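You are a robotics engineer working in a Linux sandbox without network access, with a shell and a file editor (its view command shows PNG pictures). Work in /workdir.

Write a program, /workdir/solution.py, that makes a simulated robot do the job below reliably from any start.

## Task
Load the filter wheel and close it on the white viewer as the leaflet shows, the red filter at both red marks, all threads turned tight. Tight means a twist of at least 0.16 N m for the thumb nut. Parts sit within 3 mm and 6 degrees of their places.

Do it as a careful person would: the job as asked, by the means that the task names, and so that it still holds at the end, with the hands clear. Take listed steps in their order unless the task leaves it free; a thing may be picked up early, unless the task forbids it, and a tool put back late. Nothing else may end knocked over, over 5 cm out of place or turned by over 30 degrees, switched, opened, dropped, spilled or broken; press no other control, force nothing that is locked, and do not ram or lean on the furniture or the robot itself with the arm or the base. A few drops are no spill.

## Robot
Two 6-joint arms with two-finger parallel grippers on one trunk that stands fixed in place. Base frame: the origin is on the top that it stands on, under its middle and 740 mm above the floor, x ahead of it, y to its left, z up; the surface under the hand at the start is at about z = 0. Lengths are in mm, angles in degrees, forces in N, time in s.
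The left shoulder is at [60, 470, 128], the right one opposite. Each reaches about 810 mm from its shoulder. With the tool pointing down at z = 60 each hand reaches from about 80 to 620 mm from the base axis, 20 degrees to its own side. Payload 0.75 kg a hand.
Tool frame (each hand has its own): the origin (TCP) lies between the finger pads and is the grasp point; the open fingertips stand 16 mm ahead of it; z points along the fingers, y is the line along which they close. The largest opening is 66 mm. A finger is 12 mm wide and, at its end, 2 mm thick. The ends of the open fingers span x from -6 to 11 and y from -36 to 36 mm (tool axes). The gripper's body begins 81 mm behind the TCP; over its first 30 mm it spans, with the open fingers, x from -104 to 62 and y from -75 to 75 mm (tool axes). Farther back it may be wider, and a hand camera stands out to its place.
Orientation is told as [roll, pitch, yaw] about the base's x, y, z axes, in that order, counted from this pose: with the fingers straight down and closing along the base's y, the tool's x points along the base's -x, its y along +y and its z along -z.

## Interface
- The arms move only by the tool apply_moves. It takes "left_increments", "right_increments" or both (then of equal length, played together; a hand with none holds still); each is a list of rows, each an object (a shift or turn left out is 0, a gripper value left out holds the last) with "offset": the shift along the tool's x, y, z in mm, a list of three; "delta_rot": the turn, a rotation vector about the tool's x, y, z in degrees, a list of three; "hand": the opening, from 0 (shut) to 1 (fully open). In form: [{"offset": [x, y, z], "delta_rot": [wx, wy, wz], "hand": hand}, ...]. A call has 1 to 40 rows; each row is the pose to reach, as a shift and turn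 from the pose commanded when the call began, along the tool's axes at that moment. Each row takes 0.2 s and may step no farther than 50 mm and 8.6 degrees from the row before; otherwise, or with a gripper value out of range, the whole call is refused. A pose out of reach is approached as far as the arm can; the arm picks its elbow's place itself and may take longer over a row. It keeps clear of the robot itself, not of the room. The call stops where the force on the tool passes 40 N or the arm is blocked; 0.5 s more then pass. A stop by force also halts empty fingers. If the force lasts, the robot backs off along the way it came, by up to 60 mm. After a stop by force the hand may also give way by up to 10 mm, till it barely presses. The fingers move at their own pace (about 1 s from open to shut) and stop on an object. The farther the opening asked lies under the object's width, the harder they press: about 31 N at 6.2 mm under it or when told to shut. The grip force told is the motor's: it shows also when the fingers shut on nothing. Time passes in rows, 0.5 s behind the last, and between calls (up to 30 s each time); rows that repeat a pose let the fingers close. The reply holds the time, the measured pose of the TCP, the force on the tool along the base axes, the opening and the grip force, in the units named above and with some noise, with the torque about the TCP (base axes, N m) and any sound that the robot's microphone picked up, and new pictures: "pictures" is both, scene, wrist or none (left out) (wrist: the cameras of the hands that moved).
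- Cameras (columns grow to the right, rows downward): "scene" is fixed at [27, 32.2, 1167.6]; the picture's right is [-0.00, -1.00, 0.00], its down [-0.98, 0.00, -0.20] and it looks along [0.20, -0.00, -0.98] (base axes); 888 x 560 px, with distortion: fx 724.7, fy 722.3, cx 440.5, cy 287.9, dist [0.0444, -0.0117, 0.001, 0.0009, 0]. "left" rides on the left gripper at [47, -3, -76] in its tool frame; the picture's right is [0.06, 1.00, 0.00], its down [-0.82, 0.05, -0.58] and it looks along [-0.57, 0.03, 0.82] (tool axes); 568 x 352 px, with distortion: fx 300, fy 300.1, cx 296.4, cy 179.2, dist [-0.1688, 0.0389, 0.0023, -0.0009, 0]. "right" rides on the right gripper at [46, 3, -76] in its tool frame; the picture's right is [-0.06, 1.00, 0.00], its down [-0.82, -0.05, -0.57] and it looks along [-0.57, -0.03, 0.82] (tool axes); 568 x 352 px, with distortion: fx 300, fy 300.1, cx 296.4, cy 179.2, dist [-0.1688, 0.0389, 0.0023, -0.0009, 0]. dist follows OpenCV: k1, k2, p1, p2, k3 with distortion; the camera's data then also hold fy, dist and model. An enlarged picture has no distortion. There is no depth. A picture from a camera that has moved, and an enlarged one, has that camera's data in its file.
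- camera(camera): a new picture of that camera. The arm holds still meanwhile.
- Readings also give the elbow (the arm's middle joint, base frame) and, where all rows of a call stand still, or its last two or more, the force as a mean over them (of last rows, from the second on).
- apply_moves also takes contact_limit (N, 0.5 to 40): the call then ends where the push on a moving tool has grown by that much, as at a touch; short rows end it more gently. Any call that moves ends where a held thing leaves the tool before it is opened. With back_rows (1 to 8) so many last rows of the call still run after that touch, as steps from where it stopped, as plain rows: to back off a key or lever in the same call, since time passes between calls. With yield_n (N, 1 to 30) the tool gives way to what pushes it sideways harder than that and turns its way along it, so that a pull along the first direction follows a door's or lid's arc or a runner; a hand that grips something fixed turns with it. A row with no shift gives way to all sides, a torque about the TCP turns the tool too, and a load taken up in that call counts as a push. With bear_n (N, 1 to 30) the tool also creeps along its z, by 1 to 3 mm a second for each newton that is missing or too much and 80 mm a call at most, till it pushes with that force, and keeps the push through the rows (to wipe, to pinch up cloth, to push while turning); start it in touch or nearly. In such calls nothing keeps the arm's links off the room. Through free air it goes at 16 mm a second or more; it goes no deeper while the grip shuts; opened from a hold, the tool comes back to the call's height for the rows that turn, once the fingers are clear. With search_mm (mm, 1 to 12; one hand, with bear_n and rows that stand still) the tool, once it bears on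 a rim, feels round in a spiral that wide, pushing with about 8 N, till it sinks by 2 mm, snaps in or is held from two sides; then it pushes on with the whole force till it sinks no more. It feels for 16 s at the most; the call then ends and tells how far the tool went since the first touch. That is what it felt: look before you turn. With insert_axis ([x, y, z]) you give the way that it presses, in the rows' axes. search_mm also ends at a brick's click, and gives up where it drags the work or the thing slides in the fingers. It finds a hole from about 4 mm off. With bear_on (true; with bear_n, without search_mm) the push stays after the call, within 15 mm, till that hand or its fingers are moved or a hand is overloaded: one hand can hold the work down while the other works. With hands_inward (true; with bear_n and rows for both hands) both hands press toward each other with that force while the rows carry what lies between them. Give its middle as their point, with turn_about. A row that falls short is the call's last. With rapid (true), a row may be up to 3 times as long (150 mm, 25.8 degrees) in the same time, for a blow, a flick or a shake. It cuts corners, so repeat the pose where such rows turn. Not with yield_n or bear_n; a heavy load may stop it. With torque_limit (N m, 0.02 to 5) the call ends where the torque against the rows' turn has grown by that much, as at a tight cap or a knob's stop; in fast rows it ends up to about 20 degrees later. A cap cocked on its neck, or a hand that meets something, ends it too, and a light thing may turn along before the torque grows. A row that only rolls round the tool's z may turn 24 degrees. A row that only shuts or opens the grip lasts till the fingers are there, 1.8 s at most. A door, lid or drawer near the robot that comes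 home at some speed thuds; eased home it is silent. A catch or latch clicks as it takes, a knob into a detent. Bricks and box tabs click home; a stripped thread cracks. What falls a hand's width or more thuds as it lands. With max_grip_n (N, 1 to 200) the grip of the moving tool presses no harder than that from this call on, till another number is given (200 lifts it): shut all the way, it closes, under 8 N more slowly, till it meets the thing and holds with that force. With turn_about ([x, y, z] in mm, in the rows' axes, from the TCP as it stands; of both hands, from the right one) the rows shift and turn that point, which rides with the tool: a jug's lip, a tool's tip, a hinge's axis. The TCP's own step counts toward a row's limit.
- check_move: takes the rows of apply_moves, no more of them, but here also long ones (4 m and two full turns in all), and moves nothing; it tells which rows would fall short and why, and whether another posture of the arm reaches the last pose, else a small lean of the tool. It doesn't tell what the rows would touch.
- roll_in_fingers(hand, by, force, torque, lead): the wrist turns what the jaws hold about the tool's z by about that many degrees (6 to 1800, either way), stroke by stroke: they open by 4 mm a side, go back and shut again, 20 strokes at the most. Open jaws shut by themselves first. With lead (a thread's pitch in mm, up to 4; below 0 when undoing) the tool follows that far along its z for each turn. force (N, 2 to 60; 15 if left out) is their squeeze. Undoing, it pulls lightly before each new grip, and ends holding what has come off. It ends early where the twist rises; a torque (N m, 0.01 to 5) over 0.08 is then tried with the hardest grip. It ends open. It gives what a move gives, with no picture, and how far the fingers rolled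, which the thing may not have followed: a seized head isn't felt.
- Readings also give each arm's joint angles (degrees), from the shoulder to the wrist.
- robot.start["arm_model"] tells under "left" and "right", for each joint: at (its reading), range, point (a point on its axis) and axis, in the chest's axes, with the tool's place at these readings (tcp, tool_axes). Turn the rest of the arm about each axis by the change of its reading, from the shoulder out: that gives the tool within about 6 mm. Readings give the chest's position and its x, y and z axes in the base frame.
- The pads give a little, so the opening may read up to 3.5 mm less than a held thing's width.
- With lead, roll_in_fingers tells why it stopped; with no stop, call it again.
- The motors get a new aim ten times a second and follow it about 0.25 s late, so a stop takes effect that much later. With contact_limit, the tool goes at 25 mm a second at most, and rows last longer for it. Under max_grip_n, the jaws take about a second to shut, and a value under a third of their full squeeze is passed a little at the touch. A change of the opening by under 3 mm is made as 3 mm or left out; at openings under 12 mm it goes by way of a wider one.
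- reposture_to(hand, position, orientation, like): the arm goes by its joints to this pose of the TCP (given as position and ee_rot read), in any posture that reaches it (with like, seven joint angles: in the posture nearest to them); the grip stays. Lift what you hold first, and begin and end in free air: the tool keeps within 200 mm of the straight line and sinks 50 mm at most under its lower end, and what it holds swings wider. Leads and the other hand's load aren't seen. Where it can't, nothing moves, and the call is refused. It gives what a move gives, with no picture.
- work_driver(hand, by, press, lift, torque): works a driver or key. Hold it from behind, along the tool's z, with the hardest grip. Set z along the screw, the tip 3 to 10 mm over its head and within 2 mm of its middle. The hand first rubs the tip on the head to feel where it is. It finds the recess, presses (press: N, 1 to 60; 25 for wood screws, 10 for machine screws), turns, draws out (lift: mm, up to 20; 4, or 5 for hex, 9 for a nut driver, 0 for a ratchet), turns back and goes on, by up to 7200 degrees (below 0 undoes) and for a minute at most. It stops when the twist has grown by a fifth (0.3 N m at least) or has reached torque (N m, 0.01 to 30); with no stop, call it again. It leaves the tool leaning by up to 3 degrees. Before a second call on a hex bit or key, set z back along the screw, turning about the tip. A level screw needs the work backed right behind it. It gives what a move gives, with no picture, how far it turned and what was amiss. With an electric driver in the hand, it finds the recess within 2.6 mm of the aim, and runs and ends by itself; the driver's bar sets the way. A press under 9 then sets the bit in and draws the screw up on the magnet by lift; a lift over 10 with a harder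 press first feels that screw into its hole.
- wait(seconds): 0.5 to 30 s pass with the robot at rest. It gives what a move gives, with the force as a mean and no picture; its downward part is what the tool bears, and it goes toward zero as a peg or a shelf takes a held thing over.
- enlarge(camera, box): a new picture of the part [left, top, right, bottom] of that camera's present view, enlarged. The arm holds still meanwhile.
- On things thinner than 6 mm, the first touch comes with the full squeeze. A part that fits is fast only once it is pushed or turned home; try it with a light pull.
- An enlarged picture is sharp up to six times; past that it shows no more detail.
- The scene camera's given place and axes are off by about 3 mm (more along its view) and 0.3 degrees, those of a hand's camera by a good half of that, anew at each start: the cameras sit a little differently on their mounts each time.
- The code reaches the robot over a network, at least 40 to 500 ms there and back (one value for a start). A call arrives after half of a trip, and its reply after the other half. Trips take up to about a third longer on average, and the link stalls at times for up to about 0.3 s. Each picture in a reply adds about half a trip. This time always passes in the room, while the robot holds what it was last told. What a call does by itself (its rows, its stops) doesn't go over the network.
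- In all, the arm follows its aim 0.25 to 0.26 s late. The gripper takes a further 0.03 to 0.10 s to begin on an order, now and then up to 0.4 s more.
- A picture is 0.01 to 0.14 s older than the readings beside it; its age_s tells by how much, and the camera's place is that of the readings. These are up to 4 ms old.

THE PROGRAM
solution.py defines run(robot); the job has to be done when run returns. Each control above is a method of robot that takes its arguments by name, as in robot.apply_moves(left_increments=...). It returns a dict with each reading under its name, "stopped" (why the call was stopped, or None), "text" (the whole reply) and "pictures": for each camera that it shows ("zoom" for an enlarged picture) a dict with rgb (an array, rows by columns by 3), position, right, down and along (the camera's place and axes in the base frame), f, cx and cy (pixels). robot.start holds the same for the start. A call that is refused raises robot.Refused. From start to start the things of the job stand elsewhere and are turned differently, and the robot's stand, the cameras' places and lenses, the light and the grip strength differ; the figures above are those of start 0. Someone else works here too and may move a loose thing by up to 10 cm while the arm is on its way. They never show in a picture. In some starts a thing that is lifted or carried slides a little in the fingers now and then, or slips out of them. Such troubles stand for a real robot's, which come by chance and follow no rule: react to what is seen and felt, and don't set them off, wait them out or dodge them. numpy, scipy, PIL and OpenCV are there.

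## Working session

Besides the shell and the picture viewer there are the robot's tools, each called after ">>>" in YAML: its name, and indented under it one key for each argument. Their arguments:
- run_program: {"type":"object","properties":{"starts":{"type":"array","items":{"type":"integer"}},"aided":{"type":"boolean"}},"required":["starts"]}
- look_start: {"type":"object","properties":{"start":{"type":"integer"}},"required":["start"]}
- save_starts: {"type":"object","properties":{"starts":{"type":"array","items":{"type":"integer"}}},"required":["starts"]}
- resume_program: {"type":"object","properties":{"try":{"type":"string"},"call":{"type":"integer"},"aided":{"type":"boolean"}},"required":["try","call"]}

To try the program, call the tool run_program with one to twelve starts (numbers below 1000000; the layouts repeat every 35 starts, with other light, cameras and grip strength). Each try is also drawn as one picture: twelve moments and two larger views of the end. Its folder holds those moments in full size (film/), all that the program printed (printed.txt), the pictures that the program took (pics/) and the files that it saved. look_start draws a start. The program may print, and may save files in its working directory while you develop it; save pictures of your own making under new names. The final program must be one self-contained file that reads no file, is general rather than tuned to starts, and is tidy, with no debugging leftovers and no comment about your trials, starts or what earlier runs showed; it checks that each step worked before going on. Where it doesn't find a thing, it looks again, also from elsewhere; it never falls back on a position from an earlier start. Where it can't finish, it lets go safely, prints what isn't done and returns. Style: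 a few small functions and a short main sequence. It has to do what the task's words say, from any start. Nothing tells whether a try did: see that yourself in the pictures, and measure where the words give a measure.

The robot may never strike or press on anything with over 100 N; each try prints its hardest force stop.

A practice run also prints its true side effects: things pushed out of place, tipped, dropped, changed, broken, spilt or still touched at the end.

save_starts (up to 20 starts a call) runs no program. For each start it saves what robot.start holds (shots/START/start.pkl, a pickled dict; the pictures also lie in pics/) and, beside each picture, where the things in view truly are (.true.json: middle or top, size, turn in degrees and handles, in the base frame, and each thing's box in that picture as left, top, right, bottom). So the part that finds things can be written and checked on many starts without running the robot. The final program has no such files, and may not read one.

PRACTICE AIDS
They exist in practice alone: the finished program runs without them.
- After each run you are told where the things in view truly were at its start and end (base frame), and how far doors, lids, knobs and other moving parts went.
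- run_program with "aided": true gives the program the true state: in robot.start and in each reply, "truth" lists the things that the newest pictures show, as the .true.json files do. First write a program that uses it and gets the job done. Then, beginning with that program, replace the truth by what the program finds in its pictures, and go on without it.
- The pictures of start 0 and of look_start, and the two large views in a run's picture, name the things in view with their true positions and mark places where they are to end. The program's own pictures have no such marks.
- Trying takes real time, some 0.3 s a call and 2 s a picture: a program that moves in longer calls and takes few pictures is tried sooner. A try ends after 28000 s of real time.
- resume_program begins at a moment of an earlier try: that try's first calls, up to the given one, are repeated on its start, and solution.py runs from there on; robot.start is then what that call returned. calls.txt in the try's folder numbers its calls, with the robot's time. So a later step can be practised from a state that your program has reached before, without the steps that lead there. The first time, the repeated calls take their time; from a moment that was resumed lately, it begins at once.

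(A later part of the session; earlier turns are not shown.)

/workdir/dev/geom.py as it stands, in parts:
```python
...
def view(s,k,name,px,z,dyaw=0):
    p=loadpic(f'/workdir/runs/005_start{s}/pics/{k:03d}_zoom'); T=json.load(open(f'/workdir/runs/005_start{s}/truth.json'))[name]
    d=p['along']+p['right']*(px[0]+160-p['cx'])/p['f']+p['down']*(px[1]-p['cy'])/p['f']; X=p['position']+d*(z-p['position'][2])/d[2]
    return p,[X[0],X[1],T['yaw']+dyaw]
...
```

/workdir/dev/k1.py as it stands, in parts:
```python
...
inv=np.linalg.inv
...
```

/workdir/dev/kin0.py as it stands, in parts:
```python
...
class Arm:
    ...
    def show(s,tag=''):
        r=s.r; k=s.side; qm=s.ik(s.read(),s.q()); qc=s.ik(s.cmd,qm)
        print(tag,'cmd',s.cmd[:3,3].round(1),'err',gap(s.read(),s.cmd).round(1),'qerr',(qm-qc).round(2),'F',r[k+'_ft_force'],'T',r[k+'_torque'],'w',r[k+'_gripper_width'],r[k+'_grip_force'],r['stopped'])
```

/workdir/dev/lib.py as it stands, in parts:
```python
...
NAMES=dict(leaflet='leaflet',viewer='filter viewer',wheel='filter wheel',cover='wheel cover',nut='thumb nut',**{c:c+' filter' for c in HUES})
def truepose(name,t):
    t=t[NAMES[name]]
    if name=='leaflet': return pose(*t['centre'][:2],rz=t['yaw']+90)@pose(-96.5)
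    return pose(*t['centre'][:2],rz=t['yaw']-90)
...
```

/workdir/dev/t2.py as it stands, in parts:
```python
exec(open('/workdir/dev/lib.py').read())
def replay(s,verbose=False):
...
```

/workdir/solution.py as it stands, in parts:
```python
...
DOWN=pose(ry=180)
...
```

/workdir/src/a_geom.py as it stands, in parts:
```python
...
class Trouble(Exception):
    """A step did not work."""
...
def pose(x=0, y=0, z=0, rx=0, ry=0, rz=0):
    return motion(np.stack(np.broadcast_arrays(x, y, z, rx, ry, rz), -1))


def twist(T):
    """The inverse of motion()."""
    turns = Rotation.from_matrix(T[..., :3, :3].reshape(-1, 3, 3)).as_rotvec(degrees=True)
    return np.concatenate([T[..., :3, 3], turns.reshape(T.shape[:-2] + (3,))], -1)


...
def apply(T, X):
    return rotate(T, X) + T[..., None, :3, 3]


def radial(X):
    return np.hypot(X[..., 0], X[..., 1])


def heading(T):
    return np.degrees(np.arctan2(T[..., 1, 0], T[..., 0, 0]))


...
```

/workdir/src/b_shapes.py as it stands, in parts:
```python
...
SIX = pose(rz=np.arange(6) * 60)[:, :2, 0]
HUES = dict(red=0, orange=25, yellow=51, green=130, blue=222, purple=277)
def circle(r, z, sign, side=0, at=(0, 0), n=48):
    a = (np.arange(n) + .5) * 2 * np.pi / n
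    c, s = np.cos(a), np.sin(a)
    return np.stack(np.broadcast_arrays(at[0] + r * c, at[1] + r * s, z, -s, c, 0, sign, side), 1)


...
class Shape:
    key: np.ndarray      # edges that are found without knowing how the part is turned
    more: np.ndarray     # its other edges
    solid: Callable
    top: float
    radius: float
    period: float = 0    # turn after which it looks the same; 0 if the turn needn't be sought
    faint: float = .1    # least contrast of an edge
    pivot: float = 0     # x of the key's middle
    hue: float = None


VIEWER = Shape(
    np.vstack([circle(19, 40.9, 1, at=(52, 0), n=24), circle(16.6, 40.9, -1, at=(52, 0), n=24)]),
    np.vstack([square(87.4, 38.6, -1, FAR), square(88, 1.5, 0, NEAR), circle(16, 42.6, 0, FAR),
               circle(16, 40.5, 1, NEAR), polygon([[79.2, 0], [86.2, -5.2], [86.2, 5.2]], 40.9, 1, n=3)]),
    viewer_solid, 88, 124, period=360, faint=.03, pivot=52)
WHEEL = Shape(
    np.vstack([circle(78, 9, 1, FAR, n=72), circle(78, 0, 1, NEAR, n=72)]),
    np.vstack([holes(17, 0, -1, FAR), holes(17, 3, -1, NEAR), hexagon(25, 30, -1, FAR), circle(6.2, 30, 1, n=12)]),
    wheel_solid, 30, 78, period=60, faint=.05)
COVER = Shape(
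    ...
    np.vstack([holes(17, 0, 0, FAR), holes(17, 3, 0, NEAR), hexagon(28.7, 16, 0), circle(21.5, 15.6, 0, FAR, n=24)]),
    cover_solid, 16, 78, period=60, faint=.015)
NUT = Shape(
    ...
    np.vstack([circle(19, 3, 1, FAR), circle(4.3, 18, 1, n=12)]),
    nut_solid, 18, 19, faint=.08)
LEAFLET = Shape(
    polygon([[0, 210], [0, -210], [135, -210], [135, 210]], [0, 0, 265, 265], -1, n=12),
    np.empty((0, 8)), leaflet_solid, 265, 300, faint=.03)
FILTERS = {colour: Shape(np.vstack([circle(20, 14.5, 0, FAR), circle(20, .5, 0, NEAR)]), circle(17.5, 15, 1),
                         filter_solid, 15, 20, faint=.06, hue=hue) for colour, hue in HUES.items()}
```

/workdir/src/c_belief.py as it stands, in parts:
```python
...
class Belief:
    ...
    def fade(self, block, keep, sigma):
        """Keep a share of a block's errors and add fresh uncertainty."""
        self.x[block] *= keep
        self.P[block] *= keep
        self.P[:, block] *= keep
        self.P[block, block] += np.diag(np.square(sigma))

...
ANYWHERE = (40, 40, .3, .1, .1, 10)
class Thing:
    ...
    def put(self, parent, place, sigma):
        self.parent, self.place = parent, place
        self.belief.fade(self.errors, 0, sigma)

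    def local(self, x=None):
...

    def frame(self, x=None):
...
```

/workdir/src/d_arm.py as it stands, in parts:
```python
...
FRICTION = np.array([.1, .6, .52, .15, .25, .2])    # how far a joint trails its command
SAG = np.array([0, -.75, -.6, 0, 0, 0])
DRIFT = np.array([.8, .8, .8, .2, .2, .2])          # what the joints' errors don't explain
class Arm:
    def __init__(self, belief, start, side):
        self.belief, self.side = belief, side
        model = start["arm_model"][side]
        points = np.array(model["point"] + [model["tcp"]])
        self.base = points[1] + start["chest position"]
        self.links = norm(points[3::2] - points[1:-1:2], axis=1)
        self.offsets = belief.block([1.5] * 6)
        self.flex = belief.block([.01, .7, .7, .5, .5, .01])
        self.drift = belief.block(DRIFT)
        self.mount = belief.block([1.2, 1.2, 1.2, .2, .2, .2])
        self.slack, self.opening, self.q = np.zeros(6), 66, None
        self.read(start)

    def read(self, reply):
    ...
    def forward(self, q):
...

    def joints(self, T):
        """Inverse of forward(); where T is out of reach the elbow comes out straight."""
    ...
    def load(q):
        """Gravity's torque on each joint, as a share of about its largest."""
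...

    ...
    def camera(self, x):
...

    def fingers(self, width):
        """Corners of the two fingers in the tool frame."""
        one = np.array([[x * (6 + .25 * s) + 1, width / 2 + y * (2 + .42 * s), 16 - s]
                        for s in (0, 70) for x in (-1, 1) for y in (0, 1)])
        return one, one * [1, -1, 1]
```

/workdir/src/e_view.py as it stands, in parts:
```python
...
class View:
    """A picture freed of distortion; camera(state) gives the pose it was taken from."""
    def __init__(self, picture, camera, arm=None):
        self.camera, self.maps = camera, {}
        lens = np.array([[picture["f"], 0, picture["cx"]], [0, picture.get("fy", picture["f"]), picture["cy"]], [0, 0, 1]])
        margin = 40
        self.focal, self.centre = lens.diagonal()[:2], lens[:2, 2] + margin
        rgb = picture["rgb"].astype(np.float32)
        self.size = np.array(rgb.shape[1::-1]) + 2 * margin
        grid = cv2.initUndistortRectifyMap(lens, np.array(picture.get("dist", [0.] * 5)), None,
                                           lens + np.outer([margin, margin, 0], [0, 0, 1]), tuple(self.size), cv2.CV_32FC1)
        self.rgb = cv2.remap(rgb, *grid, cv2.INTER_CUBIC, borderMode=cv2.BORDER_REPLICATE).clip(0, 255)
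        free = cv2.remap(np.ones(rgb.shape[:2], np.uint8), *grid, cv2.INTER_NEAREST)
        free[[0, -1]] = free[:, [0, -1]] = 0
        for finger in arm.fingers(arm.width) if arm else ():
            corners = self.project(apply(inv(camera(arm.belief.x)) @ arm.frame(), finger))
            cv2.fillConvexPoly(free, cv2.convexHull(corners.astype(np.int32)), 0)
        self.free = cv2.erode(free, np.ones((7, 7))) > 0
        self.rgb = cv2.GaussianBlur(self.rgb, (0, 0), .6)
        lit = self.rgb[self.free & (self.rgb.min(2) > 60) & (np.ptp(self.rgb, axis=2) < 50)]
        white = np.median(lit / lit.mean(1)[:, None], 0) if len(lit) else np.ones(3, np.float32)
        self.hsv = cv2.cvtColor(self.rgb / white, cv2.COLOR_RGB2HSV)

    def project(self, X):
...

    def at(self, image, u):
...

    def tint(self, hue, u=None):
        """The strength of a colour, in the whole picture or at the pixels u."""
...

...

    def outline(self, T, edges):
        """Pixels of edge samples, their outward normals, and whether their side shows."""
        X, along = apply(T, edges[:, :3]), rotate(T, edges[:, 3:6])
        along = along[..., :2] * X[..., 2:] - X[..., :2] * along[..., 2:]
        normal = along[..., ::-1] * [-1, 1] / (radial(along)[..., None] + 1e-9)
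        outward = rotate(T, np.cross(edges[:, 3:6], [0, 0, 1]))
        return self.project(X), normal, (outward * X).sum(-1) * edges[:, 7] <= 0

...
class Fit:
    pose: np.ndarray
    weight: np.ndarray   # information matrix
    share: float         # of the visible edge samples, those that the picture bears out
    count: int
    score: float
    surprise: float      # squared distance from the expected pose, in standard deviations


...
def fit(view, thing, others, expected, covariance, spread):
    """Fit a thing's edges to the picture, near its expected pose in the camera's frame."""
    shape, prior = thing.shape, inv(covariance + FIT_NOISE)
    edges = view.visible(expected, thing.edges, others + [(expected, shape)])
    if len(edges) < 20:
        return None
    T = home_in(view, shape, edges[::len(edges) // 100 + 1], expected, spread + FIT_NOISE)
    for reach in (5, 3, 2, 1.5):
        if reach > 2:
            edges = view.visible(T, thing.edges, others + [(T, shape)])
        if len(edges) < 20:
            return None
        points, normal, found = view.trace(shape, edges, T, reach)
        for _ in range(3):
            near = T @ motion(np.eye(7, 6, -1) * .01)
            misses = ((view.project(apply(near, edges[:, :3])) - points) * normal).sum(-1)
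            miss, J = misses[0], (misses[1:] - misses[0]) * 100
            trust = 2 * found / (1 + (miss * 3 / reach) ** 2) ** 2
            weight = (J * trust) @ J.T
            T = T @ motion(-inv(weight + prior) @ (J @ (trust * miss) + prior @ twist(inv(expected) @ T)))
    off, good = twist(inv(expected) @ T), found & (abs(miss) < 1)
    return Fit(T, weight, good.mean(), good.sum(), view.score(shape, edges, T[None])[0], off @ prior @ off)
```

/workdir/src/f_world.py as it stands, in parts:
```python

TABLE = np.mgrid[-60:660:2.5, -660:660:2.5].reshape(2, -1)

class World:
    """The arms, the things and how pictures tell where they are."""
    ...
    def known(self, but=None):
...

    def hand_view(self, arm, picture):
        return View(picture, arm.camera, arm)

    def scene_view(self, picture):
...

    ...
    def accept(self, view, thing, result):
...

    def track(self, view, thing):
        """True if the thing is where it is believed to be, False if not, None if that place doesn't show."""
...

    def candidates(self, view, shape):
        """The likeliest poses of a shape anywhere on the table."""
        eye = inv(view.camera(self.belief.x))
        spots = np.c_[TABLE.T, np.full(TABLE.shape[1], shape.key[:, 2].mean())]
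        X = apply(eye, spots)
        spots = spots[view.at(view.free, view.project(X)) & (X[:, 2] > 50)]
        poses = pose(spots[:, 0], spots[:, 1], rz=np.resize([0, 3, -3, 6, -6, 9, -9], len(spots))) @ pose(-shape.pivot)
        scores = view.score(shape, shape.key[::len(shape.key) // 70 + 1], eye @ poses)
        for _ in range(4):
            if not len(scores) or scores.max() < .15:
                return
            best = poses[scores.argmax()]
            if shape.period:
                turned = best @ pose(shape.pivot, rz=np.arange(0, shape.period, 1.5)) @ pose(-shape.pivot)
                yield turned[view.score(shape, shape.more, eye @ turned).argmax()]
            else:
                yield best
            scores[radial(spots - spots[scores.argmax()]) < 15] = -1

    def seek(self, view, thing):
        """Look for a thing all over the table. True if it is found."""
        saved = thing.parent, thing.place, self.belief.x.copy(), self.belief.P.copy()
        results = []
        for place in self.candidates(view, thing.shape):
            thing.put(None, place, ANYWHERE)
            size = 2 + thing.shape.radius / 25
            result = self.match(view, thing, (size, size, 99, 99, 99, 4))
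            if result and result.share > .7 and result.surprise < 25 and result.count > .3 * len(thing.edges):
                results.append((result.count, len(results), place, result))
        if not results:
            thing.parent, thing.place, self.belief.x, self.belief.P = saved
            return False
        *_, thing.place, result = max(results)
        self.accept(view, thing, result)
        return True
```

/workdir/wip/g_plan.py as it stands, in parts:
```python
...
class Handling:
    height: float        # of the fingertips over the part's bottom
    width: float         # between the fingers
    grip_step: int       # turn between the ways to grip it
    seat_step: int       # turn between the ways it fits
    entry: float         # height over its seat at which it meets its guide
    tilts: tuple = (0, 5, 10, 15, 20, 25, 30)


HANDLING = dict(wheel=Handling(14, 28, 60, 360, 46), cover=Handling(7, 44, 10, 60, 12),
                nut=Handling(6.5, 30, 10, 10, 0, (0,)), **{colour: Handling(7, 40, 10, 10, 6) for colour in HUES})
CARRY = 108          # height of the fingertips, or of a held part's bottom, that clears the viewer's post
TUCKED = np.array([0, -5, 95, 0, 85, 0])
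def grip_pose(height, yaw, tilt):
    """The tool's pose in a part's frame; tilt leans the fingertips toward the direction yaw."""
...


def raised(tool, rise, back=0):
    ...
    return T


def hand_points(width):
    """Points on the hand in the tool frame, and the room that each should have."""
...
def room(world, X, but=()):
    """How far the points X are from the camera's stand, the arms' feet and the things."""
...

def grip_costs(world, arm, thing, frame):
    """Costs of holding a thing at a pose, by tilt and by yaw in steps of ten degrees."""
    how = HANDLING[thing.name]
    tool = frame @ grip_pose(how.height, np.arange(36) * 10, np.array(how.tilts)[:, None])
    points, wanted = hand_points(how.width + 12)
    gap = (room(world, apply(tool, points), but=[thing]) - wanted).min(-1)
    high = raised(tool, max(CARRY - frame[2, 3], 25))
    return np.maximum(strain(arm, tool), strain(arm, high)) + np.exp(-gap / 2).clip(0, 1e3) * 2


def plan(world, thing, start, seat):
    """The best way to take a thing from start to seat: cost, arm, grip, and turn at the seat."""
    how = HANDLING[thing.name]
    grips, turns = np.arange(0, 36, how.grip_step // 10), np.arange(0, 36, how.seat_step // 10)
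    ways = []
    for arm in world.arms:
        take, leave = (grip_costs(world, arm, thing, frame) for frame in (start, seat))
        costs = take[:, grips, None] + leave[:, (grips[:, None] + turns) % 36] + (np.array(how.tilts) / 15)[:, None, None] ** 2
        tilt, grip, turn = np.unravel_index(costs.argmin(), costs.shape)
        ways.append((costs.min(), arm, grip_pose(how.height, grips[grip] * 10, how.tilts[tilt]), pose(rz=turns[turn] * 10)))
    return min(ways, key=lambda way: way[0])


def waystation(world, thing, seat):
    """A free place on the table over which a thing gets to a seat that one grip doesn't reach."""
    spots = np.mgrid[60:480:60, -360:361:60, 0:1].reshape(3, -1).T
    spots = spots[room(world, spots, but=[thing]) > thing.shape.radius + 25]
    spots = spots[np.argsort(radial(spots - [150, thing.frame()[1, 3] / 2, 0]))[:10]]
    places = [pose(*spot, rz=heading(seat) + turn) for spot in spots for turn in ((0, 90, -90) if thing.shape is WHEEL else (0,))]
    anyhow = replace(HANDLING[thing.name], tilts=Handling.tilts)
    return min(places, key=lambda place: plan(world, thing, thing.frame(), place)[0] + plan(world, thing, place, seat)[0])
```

```bash
cd /workdir; python3 - <<'E'
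s=open('src/a_geom.py').read()
open('src/a_geom.py','w').write(s)
s=open('src/b_shapes.py').read()
s=s.replace('''    top: float
    radius: float
''','''    blocks: tuple        # what a hand keeps clear of: half side, radius round it, top
    radius: float
''').replace('''    hue: float = None

''','''    hue: float = None
    dark: bool = False

    @property
    def top(self):
        return self.blocks[-1][2]

''')
s=s.replace("viewer_solid, 88, 124,","viewer_solid, ((88, 0, 41), (0, 6, 88)), 124,").replace("wheel_solid, 30, 78, period=60, faint=.05","wheel_solid, ((0, 78, 9), (0, 16.2, 30)), 78, period=60, faint=.05, dark=True")
s=s.replace("cover_solid, 16, 78,","cover_solid, ((0, 78, 3), (0, 22, 16)), 78,").replace("nut_solid, 18, 19, faint=.08","nut_solid, ((0, 19, 3), (0, 15, 18)), 19, faint=.08, dark=True")
s=s.replace("leaflet_solid, 265, 300,","leaflet_solid, ((0, -999, 265),), 300,").replace("filter_solid, 15, 20,","filter_solid, ((0, 20, 15),), 20,")
open('src/b_shapes.py','w').write(s)
s=open('src/c_belief.py').read()
s+='''
    def held(self):
        return isinstance(self.parent, Arm)
'''
open('src/c_belief.py','w').write(s)
s=open('src/d_arm.py').read()
s=s.replace("self.slack, self.opening, self.q = np.zeros(6), 66, None","self.slack, self.opening, self.q = np.zeros(6), 66, None")
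s=s.replace('''    def fingers(self, width):''','''    def aim(self, tool):
        """The joint readings at which the tool truly is at this pose."""
        q = self.joints(tool)
        for _ in range(3):
            q = self.joints(tool @ inv(self.frame(q=q)) @ self.forward(q))
        return q

    def nudge(self, goal, point):
        """Like aim() for a point that rides on the tool, but joints that would hardly move stay still.

        Friction spoils small moves of the big joints, so the wrist makes up for them.
        """
        full = self.aim(goal @ inv(point)) - self.q
        T = self.frame(q=self.q + full + np.eye(7, 6, -1) * .01) @ point
        effect = (twist(inv(T[0]) @ T[1:]) * [1, 1, .3, .4, .4, .4]).T
        step, free = full, np.ones(6, bool)
        for joint in (2, 1, 0, 5, 3, 4):
            if abs(step[joint]) < LEAST_STEP[joint]:
                free[joint] = False
                step = np.linalg.pinv(effect * free) @ effect @ full * free
        return self.q + step

    def rows(self, path, pace):
        """Joint readings and commands, row by row, that lead through the joint readings in path."""
        q, slack, steps = self.q, self.slack, []
        for goal in path:
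            slack = np.where(abs(goal - q) > .01, np.sign(goal - q) * FRICTION, slack.clip(-FRICTION, FRICTION))
            T = self.forward(q + np.outer(np.linspace(0, 1, 21), goal - q))
            d = twist(inv(T[:-1]) @ T[1:]) * 20
            count = int(max(norm(d[:, :3], axis=1).max() / 48, norm(d[:, 3:], axis=1).max() / 8.2) / pace + 1.5)
            ramp = np.minimum(np.minimum(np.arange(1, count + 1), np.arange(count, 0, -1)), 2.5).cumsum()
            steps += [(q + (goal - q) * share, slack) for share in ramp / ramp[-1]]
            q = goal
        return steps

    def command(self, q, slack):
        return self.forward(q + slack + SAG * self.load(q))

    def fingers(self, width):''')
s=s.replace("SAG = np","LEAST_STEP = np.array([.04, .15, .9, .06, .06, .25])\nSAG = np")
open('src/d_arm.py','w').write(s)

s=open('src/e_view.py').read()
s=s.replace('''        white = np.median(lit / lit.mean(1)[:, None], 0) if len(lit) else np.ones(3, np.float32)
        self.hsv = cv2.cvtColor(self.rgb / white, cv2.COLOR_RGB2HSV)
''','''        grey = np.median(lit, 0) if len(lit) else np.full(3, 150, np.float32)
        self.hsv = cv2.cvtColor(self.rgb * (150 / grey), cv2.COLOR_RGB2HSV)
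''')
s=s.replace("""    count: int
    score""","""    whole: float         # the same of all that face the camera
    score""").replace("good.mean(), good.sum(), view","good.mean(), good.sum() / view.outline(T, thing.edges)[2].sum(),\n               view")
s=s.replace("    def outline(",'''    def suits(self, shape, T):
        """Whether a colourless part is as dark, or as light, as it should be."""
        rim = shape.key[self.outline(T, shape.key)[2], :3] * [.9, .9, 1]
        _, saturation, value = self.at(self.hsv, self.project(apply(T, rim))).T
        return shape.hue is not None or np.median(saturation * value) < 22 and (np.median(value) < 75) == shape.dark

    def red_dot(self, T):
        """By how much the wheel is truly turned from the pose T; None if its dot doesn't show."""
        u = self.project(apply(T, np.c_[SIX * 75.5, [9] * 6]))
        red = self.tint(HUES["red"], u) * self.at(self.free, u)
        return 60 * red.argmax() if red.max() > max(15, 3 * np.sort(red)[-2]) else None

    def outline(''')
open('src/e_view.py','w').write(s)
s=open('src/f_world.py').read()
s=s.replace('''            if result and result.share > .7 and result.surprise < 25 and result.count > .3 * len(thing.edges):
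                results.append((result.count, len(results), place, result))
''','''            if not (result and result.share > .68 and result.whole > .45 and result.score > .3 and result.surprise < 25):
                continue
            turn = view.red_dot(result.pose) if thing.shape is WHEEL else 0
            if turn is not None and view.suits(thing.shape, result.pose):
                results.append((result.whole * result.score, len(results), place, turn, result))
''').replace('''        *_, thing.place, result = max(results)
        self.accept(view, thing, result)
''','''        *_, thing.place, turn, result = max(results)
        self.accept(view, thing, result)
        if turn:
            thing.put(None, thing.local() @ pose(rz=turn), ANYWHERE)
            self.track(view, thing)
''').replace('''    def candidates(self, view, shape):
        """The likeliest poses of a shape anywhere on the table."""
        eye = inv(view.camera(self.belief.x))
        spots = np.c_[TABLE.T, np.full(TABLE.shape[1], shape.key[:, 2].mean())]
        X = apply(eye, spots)
        spots = spots[view.at(view.free, view.project(X)) & (X[:, 2] > 50)]
''','''    def candidates(self, view, thing):
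        """The likeliest poses of a thing anywhere on the table."""
        shape, eye = thing.shape, inv(view.camera(self.belief.x))
        X = apply(eye @ pose(z=shape.key[:, 2].mean()), TABLE)
        spots = TABLE[view.at(view.free, view.project(X)) & (X[:, 2] > 50)]
        spots = spots[room(self, spots, but=[thing]) > 0]
''').replace("self.candidates(view, thing.shape)","self.candidates(view, thing)").replace("TABLE = np.mgrid[-60:660:2.5, -660:660:2.5].reshape(2, -1)","TABLE = np.mgrid[-60:660:2.5, -660:660:2.5, 0:1].reshape(3, -1).T")
open('src/f_world.py','w').write(s)
s=open('wip/g_plan.py').read()
s=s.replace('''def grip_costs(world, arm, thing, frame):''','''def grip_costs(world, arm, thing, frame, tilts):''').replace('''    how = HANDLING[thing.name]
    tool = frame @ grip_pose(how.height, np.arange(36) * 10, np.array(how.tilts)[:, None])''','''    how = HANDLING[thing.name]
    tool = frame @ grip_pose(how.height, np.arange(36) * 10, tilts[:, None])''')
s=s.replace("def plan(world, thing, start, seat):","def plan(world, thing, start, seat, most_tilt=30):").replace("    ways = []\n","    tilts, ways = np.arange(0, most_tilt + 1, 5), []\n").replace("thing, frame) for frame","thing, frame, tilts) for frame").replace("(np.array(how.tilts) / 15)","(tilts / 15)").replace("how.tilts[tilt]","tilts[tilt]")
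s=s.replace("    tilts: tuple = (0, 5, 10, 15, 20, 25, 30)\n","    most_tilt: int = 30\n").replace("0, (0,))","0, 0)")
s=s.replace("    anyhow = replace(HANDLING[thing.name], tilts=Handling.tilts)\n","").replace("key=lambda place: plan(world, thing, thing.frame(), place)[0] + plan(world, thing, place, seat)[0])","key=lambda place: plan(world, thing, thing.frame(), place)[0]\n               + plan(world, thing, place, seat, HANDLING[thing.name].most_tilt)[0])")
open('src/g_plan.py','w').write(s)
E
cat > dev/t4.py <<'E'
exec(open('/workdir/dev/lib.py').read())
sys.path.insert(0,'dev'); import common
ANG=dict(red=0,yellow=60,blue=120,orange=180,green=240,purple=300)
for s in range(35):
    d,t=common.load(s); w=World(d); out=[]; t0=time.time()
    for n,th in w.things.items():
        if NAMES[n] in t: th.put(None,truepose(n,t),ANYWHERE)
    T=w.things
    if T['viewer'].place is None: print(s,'no viewer'); continue
    for n in 'wheel blue yellow red purple green orange cover nut'.split():
        th=T[n]; seat=pose(z=42) if n=='wheel' else pose(z=60) if n=='cover' else pose(z=88) if n=='nut' else pose(z=45,rz=ANG[n])@pose(52)
        S=T['viewer'].frame()@seat
        if th.place is None: out.append(n[:3]+'?')
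        else:
            c,a,g,turn=plan(w,th,th.frame(),S,HANDLING[n].most_tilt); o=f"{n[:3]} {a.side[0]}{np.degrees(np.arccos(-g[2,2])):.0f} {c:.0f}"
            if c>20:
                p=waystation(w,th,S); o+=f" [{p[0,3]:.0f},{p[1,3]:.0f} {plan(w,th,th.frame(),p)[0]:.0f} {plan(w,th,p,S,HANDLING[n].most_tilt)[0]:.0f}]"
            out.append(o)
        th.put(T['viewer'],seat,ANYWHERE)
    print(s,'|'.join(out))
E
time python3 dev/t4.py
```

```text
0 whe l5 2|blu l10 6|yel l10 10|red r0 5|pur r10 6|gre r15 7|ora r10 7|cov r10 1|nut l0 6
1 whe l20 5|blu l5 5|yel l10 6|red r10 8|pur r0 4|gre r25 11|ora r0 2|cov r5 1|nut r0 1
2 whe l5 2|blu l15 9|yel l10 8|red r0 3|pur r10 6|gre r15 7|ora r10 6|cov r10 1|nut?
3 whe l0 1|blu l0 3|yel lnan 3|red r15 10|pur r15 8|gre r10 5|ora r0 3|cov r10 1|nut l0 2
4 whe l0 2|blu l5 6|yel l0 4|red r0 4|pur r10 6|gre r15 7|ora r10 5|cov r10 1|nut l0 12
5 whe l5 2|blu lnan 3|yel l10 8|red r0 5|pur r0 6|gre r0 3|ora r5 5|cov r0 1|nut l0 1
6 whe l15 4|blu l25 12|yel l20 10|red r0 4|pur r0 3|gre r5 5|ora r5 5|cov r5 1|nut l0 inf [180,0 1 1]
7 whe l5 1|blu l10 6|yel l5 6|red r10 8|pur r20 12|gre l0 3|ora r20 13|cov r20 3|nut l0 3
8 whe l15 5|blu l0 3|yel?|red r0 5|pur r0 3|gre r0 2|ora r0 3|cov r0 1|nut l0 inf [180,0 1 1]
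9 whe l0 1|blu l0 2|yel l0 3|red r15 9|pur r10 6|gre r0 3|ora rnan 3|cov r10 1|nut l0 2
10 whe l5 2|blu l5 4|yel l0 3|red r25 14|pur r25 13|gre l15 7|ora r5 6|cov r15 3|nut l0 2
11 whe l10 3|blu l15 11|yel l10 7|red r0 4|pur r5 4|gre r5 4|ora r0 3|cov r0 1|nut r0 2
12 whe l5 1|blu l10 7|yel l10 8|red r10 9|pur l10 5|gre l0 3|ora r20 11|cov r20 3|nut lnan 2
13 whe l5 1|blu l0 3|yel l10 5|red r0 5|pur r0 3|gre l0 3|ora r20 9|cov r15 2|nut l0 1
14 whe l5 1|blu l0 3|yel l0 5|red r0 4|pur r0 3|gre r0 2|ora r0 3|cov r5 1|nut l0 4
15 whe l10 2|blu l15 7|yel l0 9|red r5 7|pur r15 9|gre r15 8|ora r10 7|cov r10 1|nut l0 4
16 whe l0 1|blu l0 3|yel lnan 5|red r10 7|pur r25 15|gre l10 5|ora r25 12|cov r20 3|nut l0 1
17 whe l0 2|blu l0 4|yel l0 4|red r10 8|pur r20 11|gre r20 10|ora r15 7|cov r15 2|nut l0 0
18 whe l5 1|blu l0 5|yel l5 7|red r0 4|pur r0 3|gre l0 3|ora r15 7|cov r10 1|nut l0 1
19 whe l0 2|blu l0 3|yel l0 4|red r5 5|pur r15 9|gre l10 6|ora r15 7|cov r10 2|nut l0 0
20 whe l5 1|blu l10 5|yel l5 5|red r15 10|pur l25 12|gre l5 5|ora r25 14|cov r20 4|nut l0 1
21 whe l15 4|blu l10 6|yel l0 3|red r10 7|pur r5 7|gre r0 3|ora r0 2|cov r5 1|nut l0 inf [180,0 1 1]
22 whe l10 1|blu l15 8|yel l10 26 [240,120 3 5]|red r10 6|pur l15 7|gre r20 11|ora r15 7|cov r15 2|nut l0 5
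23 whe l5 1|blu l0 4|yel l0 2|red r15 9|pur r15 7|gre r0 7|ora r0 3|cov r10 1|nut l0 1
24 whe l15 5|blu l5 7|yel l20 11|red r0 3|pur r0 2|gre r0 3|ora r0 3|cov r0 1|nut l0 inf [180,180 0 inf]
25 whe l0 2|blu lnan 3|yel l0 4|red rnan 2|pur r0 5|gre r10 5|ora r15 8|cov r10 1|nut l0 1
26 whe l5 1|blu l10 6|yel l10 6|red r0 4|pur r15 10|gre l0 4|ora r15 8|cov r10 2|nut l0 2
27 whe l0 2|blu l0 3|yel l0 3|red r10 7|pur r25 14|gre l20 9|ora r25 12|cov r20 3|nut l0 2000 [120,120 6 0]
28 whe l5 2|blu l15 7|yel l5 5|red r0 6|pur r15 9|gre l5 5|ora r5 6|cov r10 1|nut l0 2
29 whe l10 4|blu l15 8|yel l10 6|red r10 8|pur l10 5|gre l0 4|ora r25 13|cov r20 3|nut l0 4
30 whe l15 5|blu l0 3|yel l10 5|red r5 7|pur r0 3|gre r0 2|ora r0 3|cov r5 1|nut l0 inf [180,180 1 inf]
31 whe l0 1|blu l0 4|yel l0 3|red r0 4|pur r0 3|gre r10 6|ora r20 11|cov r10 2|nut l0 0
32 whe l15 2|blu l0 4|yel l0 4|red r5 6|pur r0 3|gre r0 2|ora r0 2|cov rnan 1|nut r0 2
33 whe l15 5|blu l0 3|yel l5 7|red r15 8|pur r0 4|gre rnan 3|ora r0 4|cov r10 1|nut l0 inf [180,0 2 5]
34 whe l15 3|blu l0 4|yel l5 6|red r5 6|pur r0 3|gre r0 2|ora r0 3|cov r5 1|nut l0 inf [180,0 1 1]/workdir/dev/t4.py:15: RuntimeWarning: invalid value encountered in arccos
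  c,a,g,turn=plan(w,th,th.frame(),S,HANDLING[n].most_tilt); o=f"{n[:3]} {a.side[0]}{np.degrees(np.arccos(-g[2,2])):.0f} {c:.0f}"

real	0m23.490s
user	0m23.451s
sys	0m0.101s
```

```bash
cd /workdir; python3 - <<'E'
s=open('src/g_plan.py').read()
a=s.index("    spots = spots[np.argsort("); b=s.index("    places =")
s=s[:a]+s[b:]
open('src/g_plan.py','w').write(s)
E
cat > src/h_job.py <<'E'


# -------------------------------------------------------------------- moving

# Hand poses to look round from: bearing from the shoulder toward the middle, distance, height, tilt.
LOOKOUTS = [(-15, 240, 300, -12), (20, 240, 300, -12), (55, 240, 300, -12), (90, 240, 300, -12),
            (115, 240, 300, -12), (70, 360, 290, 0), (40, 360, 290, 0), (5, 360, 290, 0), (-35, 240, 300, -12)]


class Robot:
    """Moves and looks, keeping the world up to date."""

    def __init__(self, robot):
        self.robot, self.world = robot, World(robot.start)

    def call(self, control, **arguments):
        reply = getattr(self.robot, control)(**arguments)
        for arm in self.world.arms:
            if arm.side + "_position" in reply:
                arm.read(reply)
        return reply

    def move(self, paths, pace=.7, pressing=False, **options):
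        """Lead each arm through its list of joint readings."""
        plans = {arm: arm.rows(path, pace) for arm, path in paths.items()}
        count = max(map(len, plans.values()))
        for first in range(0, count, 40):
            increments = {}
            for arm, steps in plans.items():
                steps = [steps[min(i, len(steps) - 1)] for i in range(first, min(first + 40, count))]
                rows = twist(inv(arm.command(arm.q, arm.slack)) @ arm.command(*np.transpose(steps, (1, 0, 2))))
                increments[arm.side + "_increments"] = [
                    dict(offset=row[:3].tolist(), delta_rot=row[3:].tolist(), hand=arm.opening / 66) for row in rows]
            reply = self.call("apply_moves", **increments, **options)
            for arm, steps in plans.items():
                q, arm.slack = steps[min(first + 39, len(steps) - 1)]
                if pressing and not reply["stopped"]:
                    arm.slack = arm.slack + q - arm.q
            if reply["stopped"]:
                break
        return reply

    def grip(self, arm, opening):
        arm.opening = opening
        return self.call("apply_moves", **{arm.side + "_increments": [dict(hand=opening / 66)] * 2})

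    def route(self, arm, goal):
        """Joint readings that lead to a tool pose; the arm draws in on its way as far as is needed."""
        points, wanted = hand_points(arm.opening)
        for thing in self.world.known():
            if thing.parent is arm:
                rim = apply(thing.local(), circle(thing.shape.radius, 0, 0, n=16)[:, :3])
                points = np.vstack([points, rim])
        end, routes = arm.aim(goal), []
        for share in (0, .2, .4, .7, 1):
            path = [q + share * (TUCKED - q) * [0, 1, 1, 1, 1, 0] for q in (arm.q, end) if share] + [end]
            along = np.concatenate([np.linspace(a, b, 25) for a, b in zip([arm.q] + path, path)])
            gaps = room(self.world, apply(arm.frame(q=along), points)).min(-1)
            routes.append((min(gaps.min(), gaps[0] - 3, gaps[-1] - 3, 15) - 2 * share, share, path))
        return max(routes)[2]

    def travel(self, goals, **options):
        reply = self.move({arm: self.route(arm, goal) for arm, goal in goals.items()}, **options)
        if reply["stopped"]:
            raise Trouble("a move was stopped: " + reply["stopped"])
        return reply

    def settle(self, arm, goal, point, tolerance=(.5, .5, 2, 1.2, 1.2, 1)):
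        """Bring a point that rides on the tool to its goal, in as many small moves as friction calls for."""
        for _ in range(7):
            if (abs(twist(inv(goal) @ arm.frame() @ point)) < tolerance).all():
                return
            q = arm.nudge(goal, point)
            if (q == arm.q).all():
                return
            self.move({arm: [q]})

    def look(self, arm):
        """Take a picture with a hand's camera and fit what it shows. Tells what track() said of each thing."""
        view = self.world.hand_view(arm, self.call("camera", camera=arm.side)["pictures"][arm.side])
        return view, self.world.review(view)

    def scene_views(self):
        picture = self.call("camera", camera="scene")["pictures"]["scene"]
        whole = self.world.scene_view(picture)
        yield whole
        eye = inv(whole.camera(self.world.belief.x))
        for x, y in np.mgrid[140:441:300, -400:401:400].reshape(2, -1).T:
            corners = whole.project(apply(eye, [x, y, 0] + np.array([[a, b, 0] for a in (-230, 230) for b in (-280, 280)])))
            corners = (corners - whole.centre + [picture["cx"], picture["cy"]]).clip(0, picture["rgb"].shape[1::-1])
            if np.ptp(corners, axis=0).min() > 40:
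                box = np.r_[corners.min(0), corners.max(0)].astype(int).tolist()
                yield self.world.scene_view(self.call("enlarge", camera="scene", box=box)["pictures"]["zoom"])

    @staticmethod
    def lookout(arm, bearing, distance, height, tilt):
        return pose(*arm.base[:2], rz=-np.sign(arm.base[1]) * bearing) @ pose(distance, 0, height, ry=-tilt) @ DOWN

    def survey(self):
        """Look round with all cameras until every thing's place is known."""
        world = self.world
        for number, spot in enumerate(LOOKOUTS):
            if not world.lost():
                break
            self.travel({arm: self.lookout(arm, *spot) for arm in world.arms})
            for view in self.scene_views() if number % 3 == 0 else ():
                world.review(view)
                world.search(view)
                if not world.lost():
                    return
            for arm in world.arms:
                world.search(self.look(arm)[0])

    def park(self, arm):
        self.travel({arm: self.lookout(arm, 0, 280, 220, 0)})
E
cat > src/i_steps.py <<'E'


# ------------------------------------------------------------------- the job

def approach(robot, arm, thing, grip):
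    """Bring the open fingers round a thing. False if it turns out to be elsewhere."""
    world, how = robot.world, HANDLING[thing.name]
    expected = thing.frame()
    arm.opening = 66
    robot.travel({arm: raised(expected @ grip, CARRY - how.height - expected[2, 3], 35)})
    for rise in (None, thing.shape.top - how.height + 14, 0):
        if rise is not None:
            arm.opening = how.width + 16
            robot.settle(arm, raised(thing.frame() @ grip, rise), np.eye(4), (1, 1, 2 if rise else 1, 2, 2, 2))
        if thing.parent is None:
            world.belief.fade(thing.errors, 1, (2, 2, 0, 0, 0, 1))
        view, seen = robot.look(arm)
        if not seen[thing]:
            if rise is not None:
                rise_clear(robot, arm)
            if thing.parent is None:
                thing.place = None
                world.search(view)
            return False
        shift = twist(inv(expected) @ thing.frame())
        if rise is None and radial(shift) > 25:
            return False
        if rise:
            robot.settle(arm, raised(thing.frame() @ grip, rise), np.eye(4), (.8, .8, 4, 2, 2, 2))
    return True


def rise_clear(robot, arm, height=CARRY):
    """Straight up off the work, until the fingertips, or a held part, are clear of everything."""
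    tool = arm.frame()
    rise = max(height + 16 - tool[2, 3], 25)
    robot.move({arm: [arm.aim(raised(tool, h)) for h in (rise / 3, rise * 2 / 3, rise)]})


def clasp(robot, arm, thing):
    how = HANDLING[thing.name]
    robot.grip(arm, 0)
    if abs(arm.width - how.width + 1.5) > 4:
        raise Trouble(f"the fingers did not close on the {thing.name}")
    held = inv(arm.frame()) @ thing.frame()
    held[1, 3] -= (held @ [0, 0, how.height, 1])[1]
    thing.put(arm, held, (1.5, 1.5, 1.5, 2, 2, 2))


def check_hold(robot, arm, thing):
    """Look how a thing sits in the fingers, and at whatever else is in view."""
    robot.world.belief.fade(thing.errors, 1, (.7, .7, .7, 1.5, 1.5, 1))
    if arm.width < HANDLING[thing.name].width - 6:
        raise Trouble(f"the {thing.name} slipped from the fingers")
    view, seen = robot.look(arm)
    if not seen[thing]:
        robot.world.belief.fade(thing.errors, 1, (3, 3, 4, 8, 8, 4))
        if not robot.world.track(view, thing):
            raise Trouble(f"the {thing.name} is not seen in the fingers")
    return seen


def lift(robot, arm, thing):
    robot.move({arm: [arm.aim(raised(arm.frame(), 22))]})
    check_hold(robot, arm, thing)
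    rise_clear(robot, arm, CARRY + HANDLING[thing.name].height)


def lower(robot, arm, thing, seat, start):
    """Lower a held thing in steps from a height over its seat. Tells how high it came to rest."""
    for height in np.linspace(start, -2.5, int(start / 8) + 3)[1:]:
        robot.move({arm: [arm.nudge(seat @ pose(z=height), thing.local())]}, pressing=True)
        reached = (inv(seat) @ thing.frame())[2, 3]
        if reached > height + 5:
            break
    return reached


def release(robot, arm, thing, parent, place):
    robot.grip(arm, HANDLING[thing.name].width + 9)
    thing.put(parent, place, (.3, .3, .3, .3, .3, 2))
    rise_clear(robot, arm)


def set_in(robot, arm, thing, parent, place):
    """Carry a held thing to a place on its parent and lower it there."""
    how = HANDLING[thing.name]

    def seat(height=0):
        return (parent.frame() if parent else np.eye(4)) @ place @ pose(z=height)

    entry = how.entry if parent else 0
    robot.travel({arm: seat(max(CARRY - seat()[2, 3], entry + 15)) @ inv(thing.local())})
    check_hold(robot, arm, thing)
    for _ in range(4):
        for _ in range(2):
            robot.settle(arm, seat(entry + 6), thing.local())
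            check_hold(robot, arm, thing)
        robot.settle(arm, seat(entry + 6), thing.local())
        if lower(robot, arm, thing, seat(), entry + 6) < 2.5:
            return
        robot.move({arm: [arm.aim(seat(entry + 12) @ inv(thing.local()))]})
    raise Trouble(f"the {thing.name} does not go into its place")


def fetch(robot, thing, parent, place, most_tilt):
    """Pick a thing up so that it can go to its place. Tells the arm and that place, turned to suit the grip."""
    world = robot.world
    for _ in range(6):
        robot.survey()
        seat = (parent.frame() if parent else np.eye(4)) @ place
        cost, arm, grip, turn = plan(world, thing, thing.frame(), seat, most_tilt)
        if cost > 25 and parent:
            transfer(robot, thing, None, waystation(world, thing, seat))
            continue
        for other in world.arms:
            if other is not arm and abs(other.q[0]) > 20:
                robot.park(other)
        if approach(robot, arm, thing, grip):
            clasp(robot, arm, thing)
            lift(robot, arm, thing)
            return arm, place @ turn
    raise Trouble(f"the {thing.name} could not be picked up")


def transfer(robot, thing, parent, place):
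    arm, place = fetch(robot, thing, parent, place, 30)
    set_in(robot, arm, thing, parent, place)
    release(robot, arm, thing, parent, place)
    robot.look(arm)


def screw_on(robot, nut, viewer):
    arm, place = fetch(robot, nut, viewer, pose(z=88), 0)
    set_in(robot, arm, nut, viewer, place)


POCKETS = dict(blue=120, yellow=60, red=0, purple=300, green=240, orange=180)


def run(robot):
    robot = Robot(robot)
    things = robot.world.things
    viewer, wheel = things["viewer"], things["wheel"]
    try:
        robot.survey()
        transfer(robot, wheel, viewer, pose(z=42))
        for colour, angle in POCKETS.items():
            transfer(robot, things[colour], wheel, pose(z=3, rz=angle) @ pose(52))
        transfer(robot, things["cover"], wheel, pose(z=18))
        screw_on(robot, things["nut"], viewer)
    except Trouble as trouble:
        print("Not finished:", trouble)
E
python3 - <<'E'
s=open('/workdir/src/f_world.py').read()
s=s.replace('''    def hand_view(''','''    def lost(self):
        return [t for t in self.things.values() if t.place is None]

    def hand_view(''')
s=s.replace('''    def candidates(''','''    def review(self, view):
        """Track all known things in a picture, the big and near ones first."""
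        eye = view.camera(self.belief.x)[:3, 3]
        order = sorted(self.known(), key=lambda t: norm(t.frame()[:3, 3] - eye) / min(t.shape.radius, 80))
        return {thing: self.track(view, thing) for thing in order}

    def search(self, view):
        for thing in self.lost():
            self.seek(view, thing)

    def candidates(''')
open('/workdir/src/f_world.py','w').write(s)
E
cat > src/z_debug.py <<'E'


# ---- development only
import pickle, time, traceback, os
np.set_printoptions(precision=1, suppress=True, linewidth=200)
_log = open('log.txt', 'w'); _S = dict(t=0, n=0, calls=0, depth=0, w=None)
def L(*a): print(f"{_S['t']:.0f} c{_S['calls']}", ' ' * _S['depth'], *a, file=_log, flush=True)
def _state(w):
    return dict(x=w.belief.x.copy(), P=w.belief.P.copy(), arms=[(a.q, a.width, a.slack, a.opening) for a in w.arms],
                things={n: (None if t.parent is None else getattr(t.parent, 'side', None) or t.parent.name, t.place, {k: v for k, v in vars(t).items() if isinstance(v, (bool, int, float))}) for n, t in w.things.items()})
_call = Robot.call
_moves = []
def call(self, control, **kw):
    _S['w'] = self.world
    r = _call(self, control, **kw); _S['t'] = r.get('time_s', _S['t']); _S['calls'] += 1
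    if r.get('stopped'): L('STOPPED', r['stopped'])
    for line in r['text'].split('\n'):
        if not any(line.startswith(k) for k in ('time_s', 'left_', 'right_', 'chest', 'left joints', 'right joints', 'picture', 'truth')) and line.strip() and control not in ('camera', 'enlarge'): L('TEXT', line[:260])
    return r
Robot.call = call
_move = Robot.move
def move(self, paths, *a, **kw):
    before = {arm: (arm.q, arm.slack) for arm in paths}
    r = _move(self, paths, *a, **kw)
    for arm, p in paths.items():
        _moves.append((arm.side, *before[arm], p[-1], arm.q, len(p), kw.get('pressing', False), _S['t']))
        if VERBOSE: L('mv', arm.side[0], np.round(p[-1] - before[arm][0], 2).tolist(), 'miss', np.round(arm.q - p[-1], 2).tolist(), 'F', r[arm.side + '_ft_force'])
    return r
Robot.move = move
_View = View.__init__
def vinit(self, picture, camera, arm=None):
    _View(self, picture, camera, arm); _S['n'] += 1; self.n = _S['n']
    p = dict(picture); p['rgb'] = cv2.imencode('.png', p['rgb'], [cv2.IMWRITE_PNG_COMPRESSION, 1])[1]
    pickle.dump((p, arm and arm.side, _state(_S['w'])), open(f'v{self.n:03d}.pkl', 'wb'))
View.__init__ = vinit
_match = World.match
def match(self, view, thing, roughly=None):
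    r = _match(self, view, thing, roughly)
    if r and roughly is None:
        T = inv(view.camera(self.belief.x)) @ thing.frame(); d = twist(inv(T) @ r.pose)
        near = norm(T[:3, 3]) < 260
        _S.setdefault('m', []).append(f"{thing.name[:3]} {r.share:.2f}/{r.surprise:.0f}" + (f" {d}" if near and (thing.held() or thing.shape.radius > 50 or thing.parent is None) else ''))
    return r
World.match = match
_review = World.review
def review(self, view):
    _S['m'] = []; r = _review(self, view); L(f'v{view.n}', ' | '.join(_S['m'])); return r
World.review = review
_seek = World.seek
def seek(self, view, thing):
    r = _seek(self, view, thing)
    if r: L(f'v{view.n} found', thing.name, thing.frame()[:3, 3], round(float(heading(thing.frame()))))
    return r
World.seek = seek
_settle = Robot.settle
def settle(self, arm, goal, point, *a, **kw):
    c = _S['calls']; r = _settle(self, arm, goal, point, *a, **kw); L('settle', _S['calls'] - c, twist(inv(goal) @ arm.frame() @ point)); return r
Robot.settle = settle
def _wrap(name):
    f = globals()[name]
    def g(*a, **kw):
        L('>', name, *[getattr(x, 'name', None) or x.side for x in a if isinstance(x, (Thing, Arm))]); _S['depth'] += 1
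        try: r = f(*a, **kw)
        except Trouble as e: L('TROUBLE', e); raise
        finally: _S['depth'] -= 1
        if name == 'clasp': L('width', a[1].width, 'q', a[1].q)
        if name == 'lower': L('<', round(float(r), 1), twist(inv(a[3]) @ a[2].frame()))
        elif isinstance(r, (bool, float, np.floating, np.bool_)): L('<', r)
        return r
    globals()[name] = g
for _n in 'approach clasp lift lower release set_in transfer screw_on tighten align seated recover waystation'.split():
    if _n in globals(): _wrap(_n)
_run = run
def run(robot):
    try: _run(robot)
    except Exception: L(traceback.format_exc()); print(traceback.format_exc()[-300:])
    pickle.dump((_moves, {k: v for k, v in robot.start.items() if k != 'pictures'}, _state(_S['w'])), open('end.pkl', 'wb'))
VERBOSE = True
E
cat > build.sh <<'E'
#!/bin/bash
cd /workdir
if [ "$1" = final ]; then cat src/[a-y]_*.py > solution.py; else cat src/[a-z]_*.py > solution.py; fi
python3 -m py_compile solution.py && wc -l solution.py
E
chmod +x build.sh; ./build.sh
```

```text
1046 solution.py
```

>>> run_program:
  starts: [0,14,3]

```text
start 0: the program ran to its end; ended at 212 s after 153 calls; force stops 0; side effects: fw yellow is still touched; picture: runs/010_start0/film.png
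truly, at the start (base frame, mm): filter viewer middle [326.0, 8.0, 44.0], turned -80.0 degrees; filter wheel middle [310.0, 292.0, 15.0], turned -167.0 degrees; red filter middle [190.0, -374.0, 8.0], turned 99.0 degrees; yellow filter middle [199.0, 488.0, 8.0], turned 144.0 degrees; blue filter middle [492.0, 466.0, 8.0], turned 153.0 degrees; orange filter middle [283.0, -437.0, 8.0], turned 3.0 degrees; green filter middle [241.0, -189.0, 8.0], turned -147.0 degrees; purple filter middle [69.0, -227.0, 8.0], turned 26.0 degrees; wheel cover middle [400.0, -239.0, 8.0], turned -68.0 degrees; thumb nut middle [472.0, 99.0, 9.0], turned 164.0 degrees; leaflet middle [614.0, 50.0, 133.0], turned -90.0 degrees
truly, at the end (base frame, mm): filter viewer middle [326.0, 8.0, 44.0], turned -80.0 degrees; filter wheel middle [326.0, 8.0, 57.0], turned -81.0 degrees; red filter middle [190.0, -374.0, 8.0], turned 99.0 degrees; yellow filter middle [310.0, -43.0, 73.0], turned -155.0 degrees; blue filter middle [359.0, -32.0, 53.0], turned 106.0 degrees; orange filter middle [283.0, -437.0, 8.0], turned 3.0 degrees; green filter middle [241.0, -189.0, 8.0], turned -147.0 degrees; purple filter middle [69.0, -227.0, 8.0], turned 26.0 degrees; wheel cover middle [400.0, -239.0, 8.0], turned -68.0 degrees; thumb nut middle [472.0, 99.0, 9.0], turned 164.0 degrees; leaflet middle [614.0, 50.0, 133.0], turned -90.0 degrees
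Not finished: the yellow does not go into its place

start 14: the program ran to its end; ended at 149 s after 111 calls; force stops 0; side effects: fw wheel is still touched; picture: runs/010_start14/film.png
truly, at the start (base frame, mm): filter viewer middle [299.0, -8.0, 44.0], turned 69.0 degrees; filter wheel middle [284.0, 261.0, 15.0], turned 174.0 degrees; red filter middle [256.0, -554.0, 8.0], turned -47.0 degrees; yellow filter middle [100.0, 317.0, 8.0], turned -11.0 degrees; blue filter middle [265.0, 457.0, 8.0], turned 99.0 degrees; orange filter middle [411.0, -464.0, 8.0], turned 92.0 degrees; green filter middle [275.0, -176.0, 8.0], turned 123.0 degrees; purple filter middle [168.0, -223.0, 8.0], turned 0.0 degrees; wheel cover middle [399.0, -273.0, 8.0], turned -2.0 degrees; thumb nut middle [564.0, 258.0, 9.0], turned -9.0 degrees; leaflet middle [614.0, -50.0, 133.0], turned -90.0 degrees
truly, at the end (base frame, mm): filter viewer middle [299.0, -8.0, 44.0], turned 69.0 degrees; filter wheel middle [298.0, -5.0, 117.0], turned 69.0 degrees; red filter middle [256.0, -554.0, 8.0], turned -47.0 degrees; yellow filter middle [100.0, 317.0, 8.0], turned -11.0 degrees; blue filter middle [265.0, 457.0, 8.0], turned 99.0 degrees; orange filter middle [411.0, -464.0, 8.0], turned 92.0 degrees; purple filter middle [168.0, -223.0, 8.0], turned 0.0 degrees; wheel cover middle [399.0, -273.0, 8.0], turned -2.0 degrees; thumb nut middle [564.0, 258.0, 9.0], turned -9.0 degrees; leaflet middle [614.0, -50.0, 133.0], turned -90.0 degrees
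Not finished: the wheel does not go into its place

start 3: the program ran to its end; ended at 254 s after 183 calls; force stops 0; side effects: none; picture: runs/010_start3/film.png
truly, at the start (base frame, mm): filter viewer middle [287.0, 33.0, 44.0], turned -171.0 degrees; filter wheel middle [360.0, 278.0, 15.0], turned 74.0 degrees; red filter middle [168.0, -357.0, 8.0], turned 127.0 degrees; yellow filter middle [249.0, 418.0, 8.0], turned -95.0 degrees; blue filter middle [366.0, 427.0, 8.0], turned 155.0 degrees; orange filter middle [364.0, -367.0, 8.0], turned -129.0 degrees; green filter middle [152.0, -119.0, 8.0], turned -77.0 degrees; purple filter middle [66.0, -216.0, 8.0], turned 27.0 degrees; wheel cover middle [363.0, -189.0, 8.0], turned 72.0 degrees; thumb nut middle [428.0, 79.0, 9.0], turned 77.0 degrees; leaflet middle [604.0, 42.0, 133.0], turned -88.0 degrees
truly, at the end (base frame, mm): filter viewer middle [287.0, 33.0, 44.0], turned -171.0 degrees; filter wheel middle [287.0, 33.0, 57.0], turned -168.0 degrees; red filter middle [168.0, -357.0, 8.0], turned 127.0 degrees; yellow filter middle [238.0, 49.0, 53.0], turned -147.0 degrees; blue filter middle [249.0, -2.0, 53.0], turned 78.0 degrees; orange filter middle [364.0, -367.0, 8.0], turned -129.0 degrees; green filter middle [152.0, -119.0, 8.0], turned -77.0 degrees; purple filter middle [66.0, -216.0, 8.0], turned 27.0 degrees; wheel cover middle [363.0, -189.0, 8.0], turned 72.0 degrees; thumb nut middle [428.0, 79.0, 9.0], turned 77.0 degrees
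Not finished: the fingers did not close on the red
```

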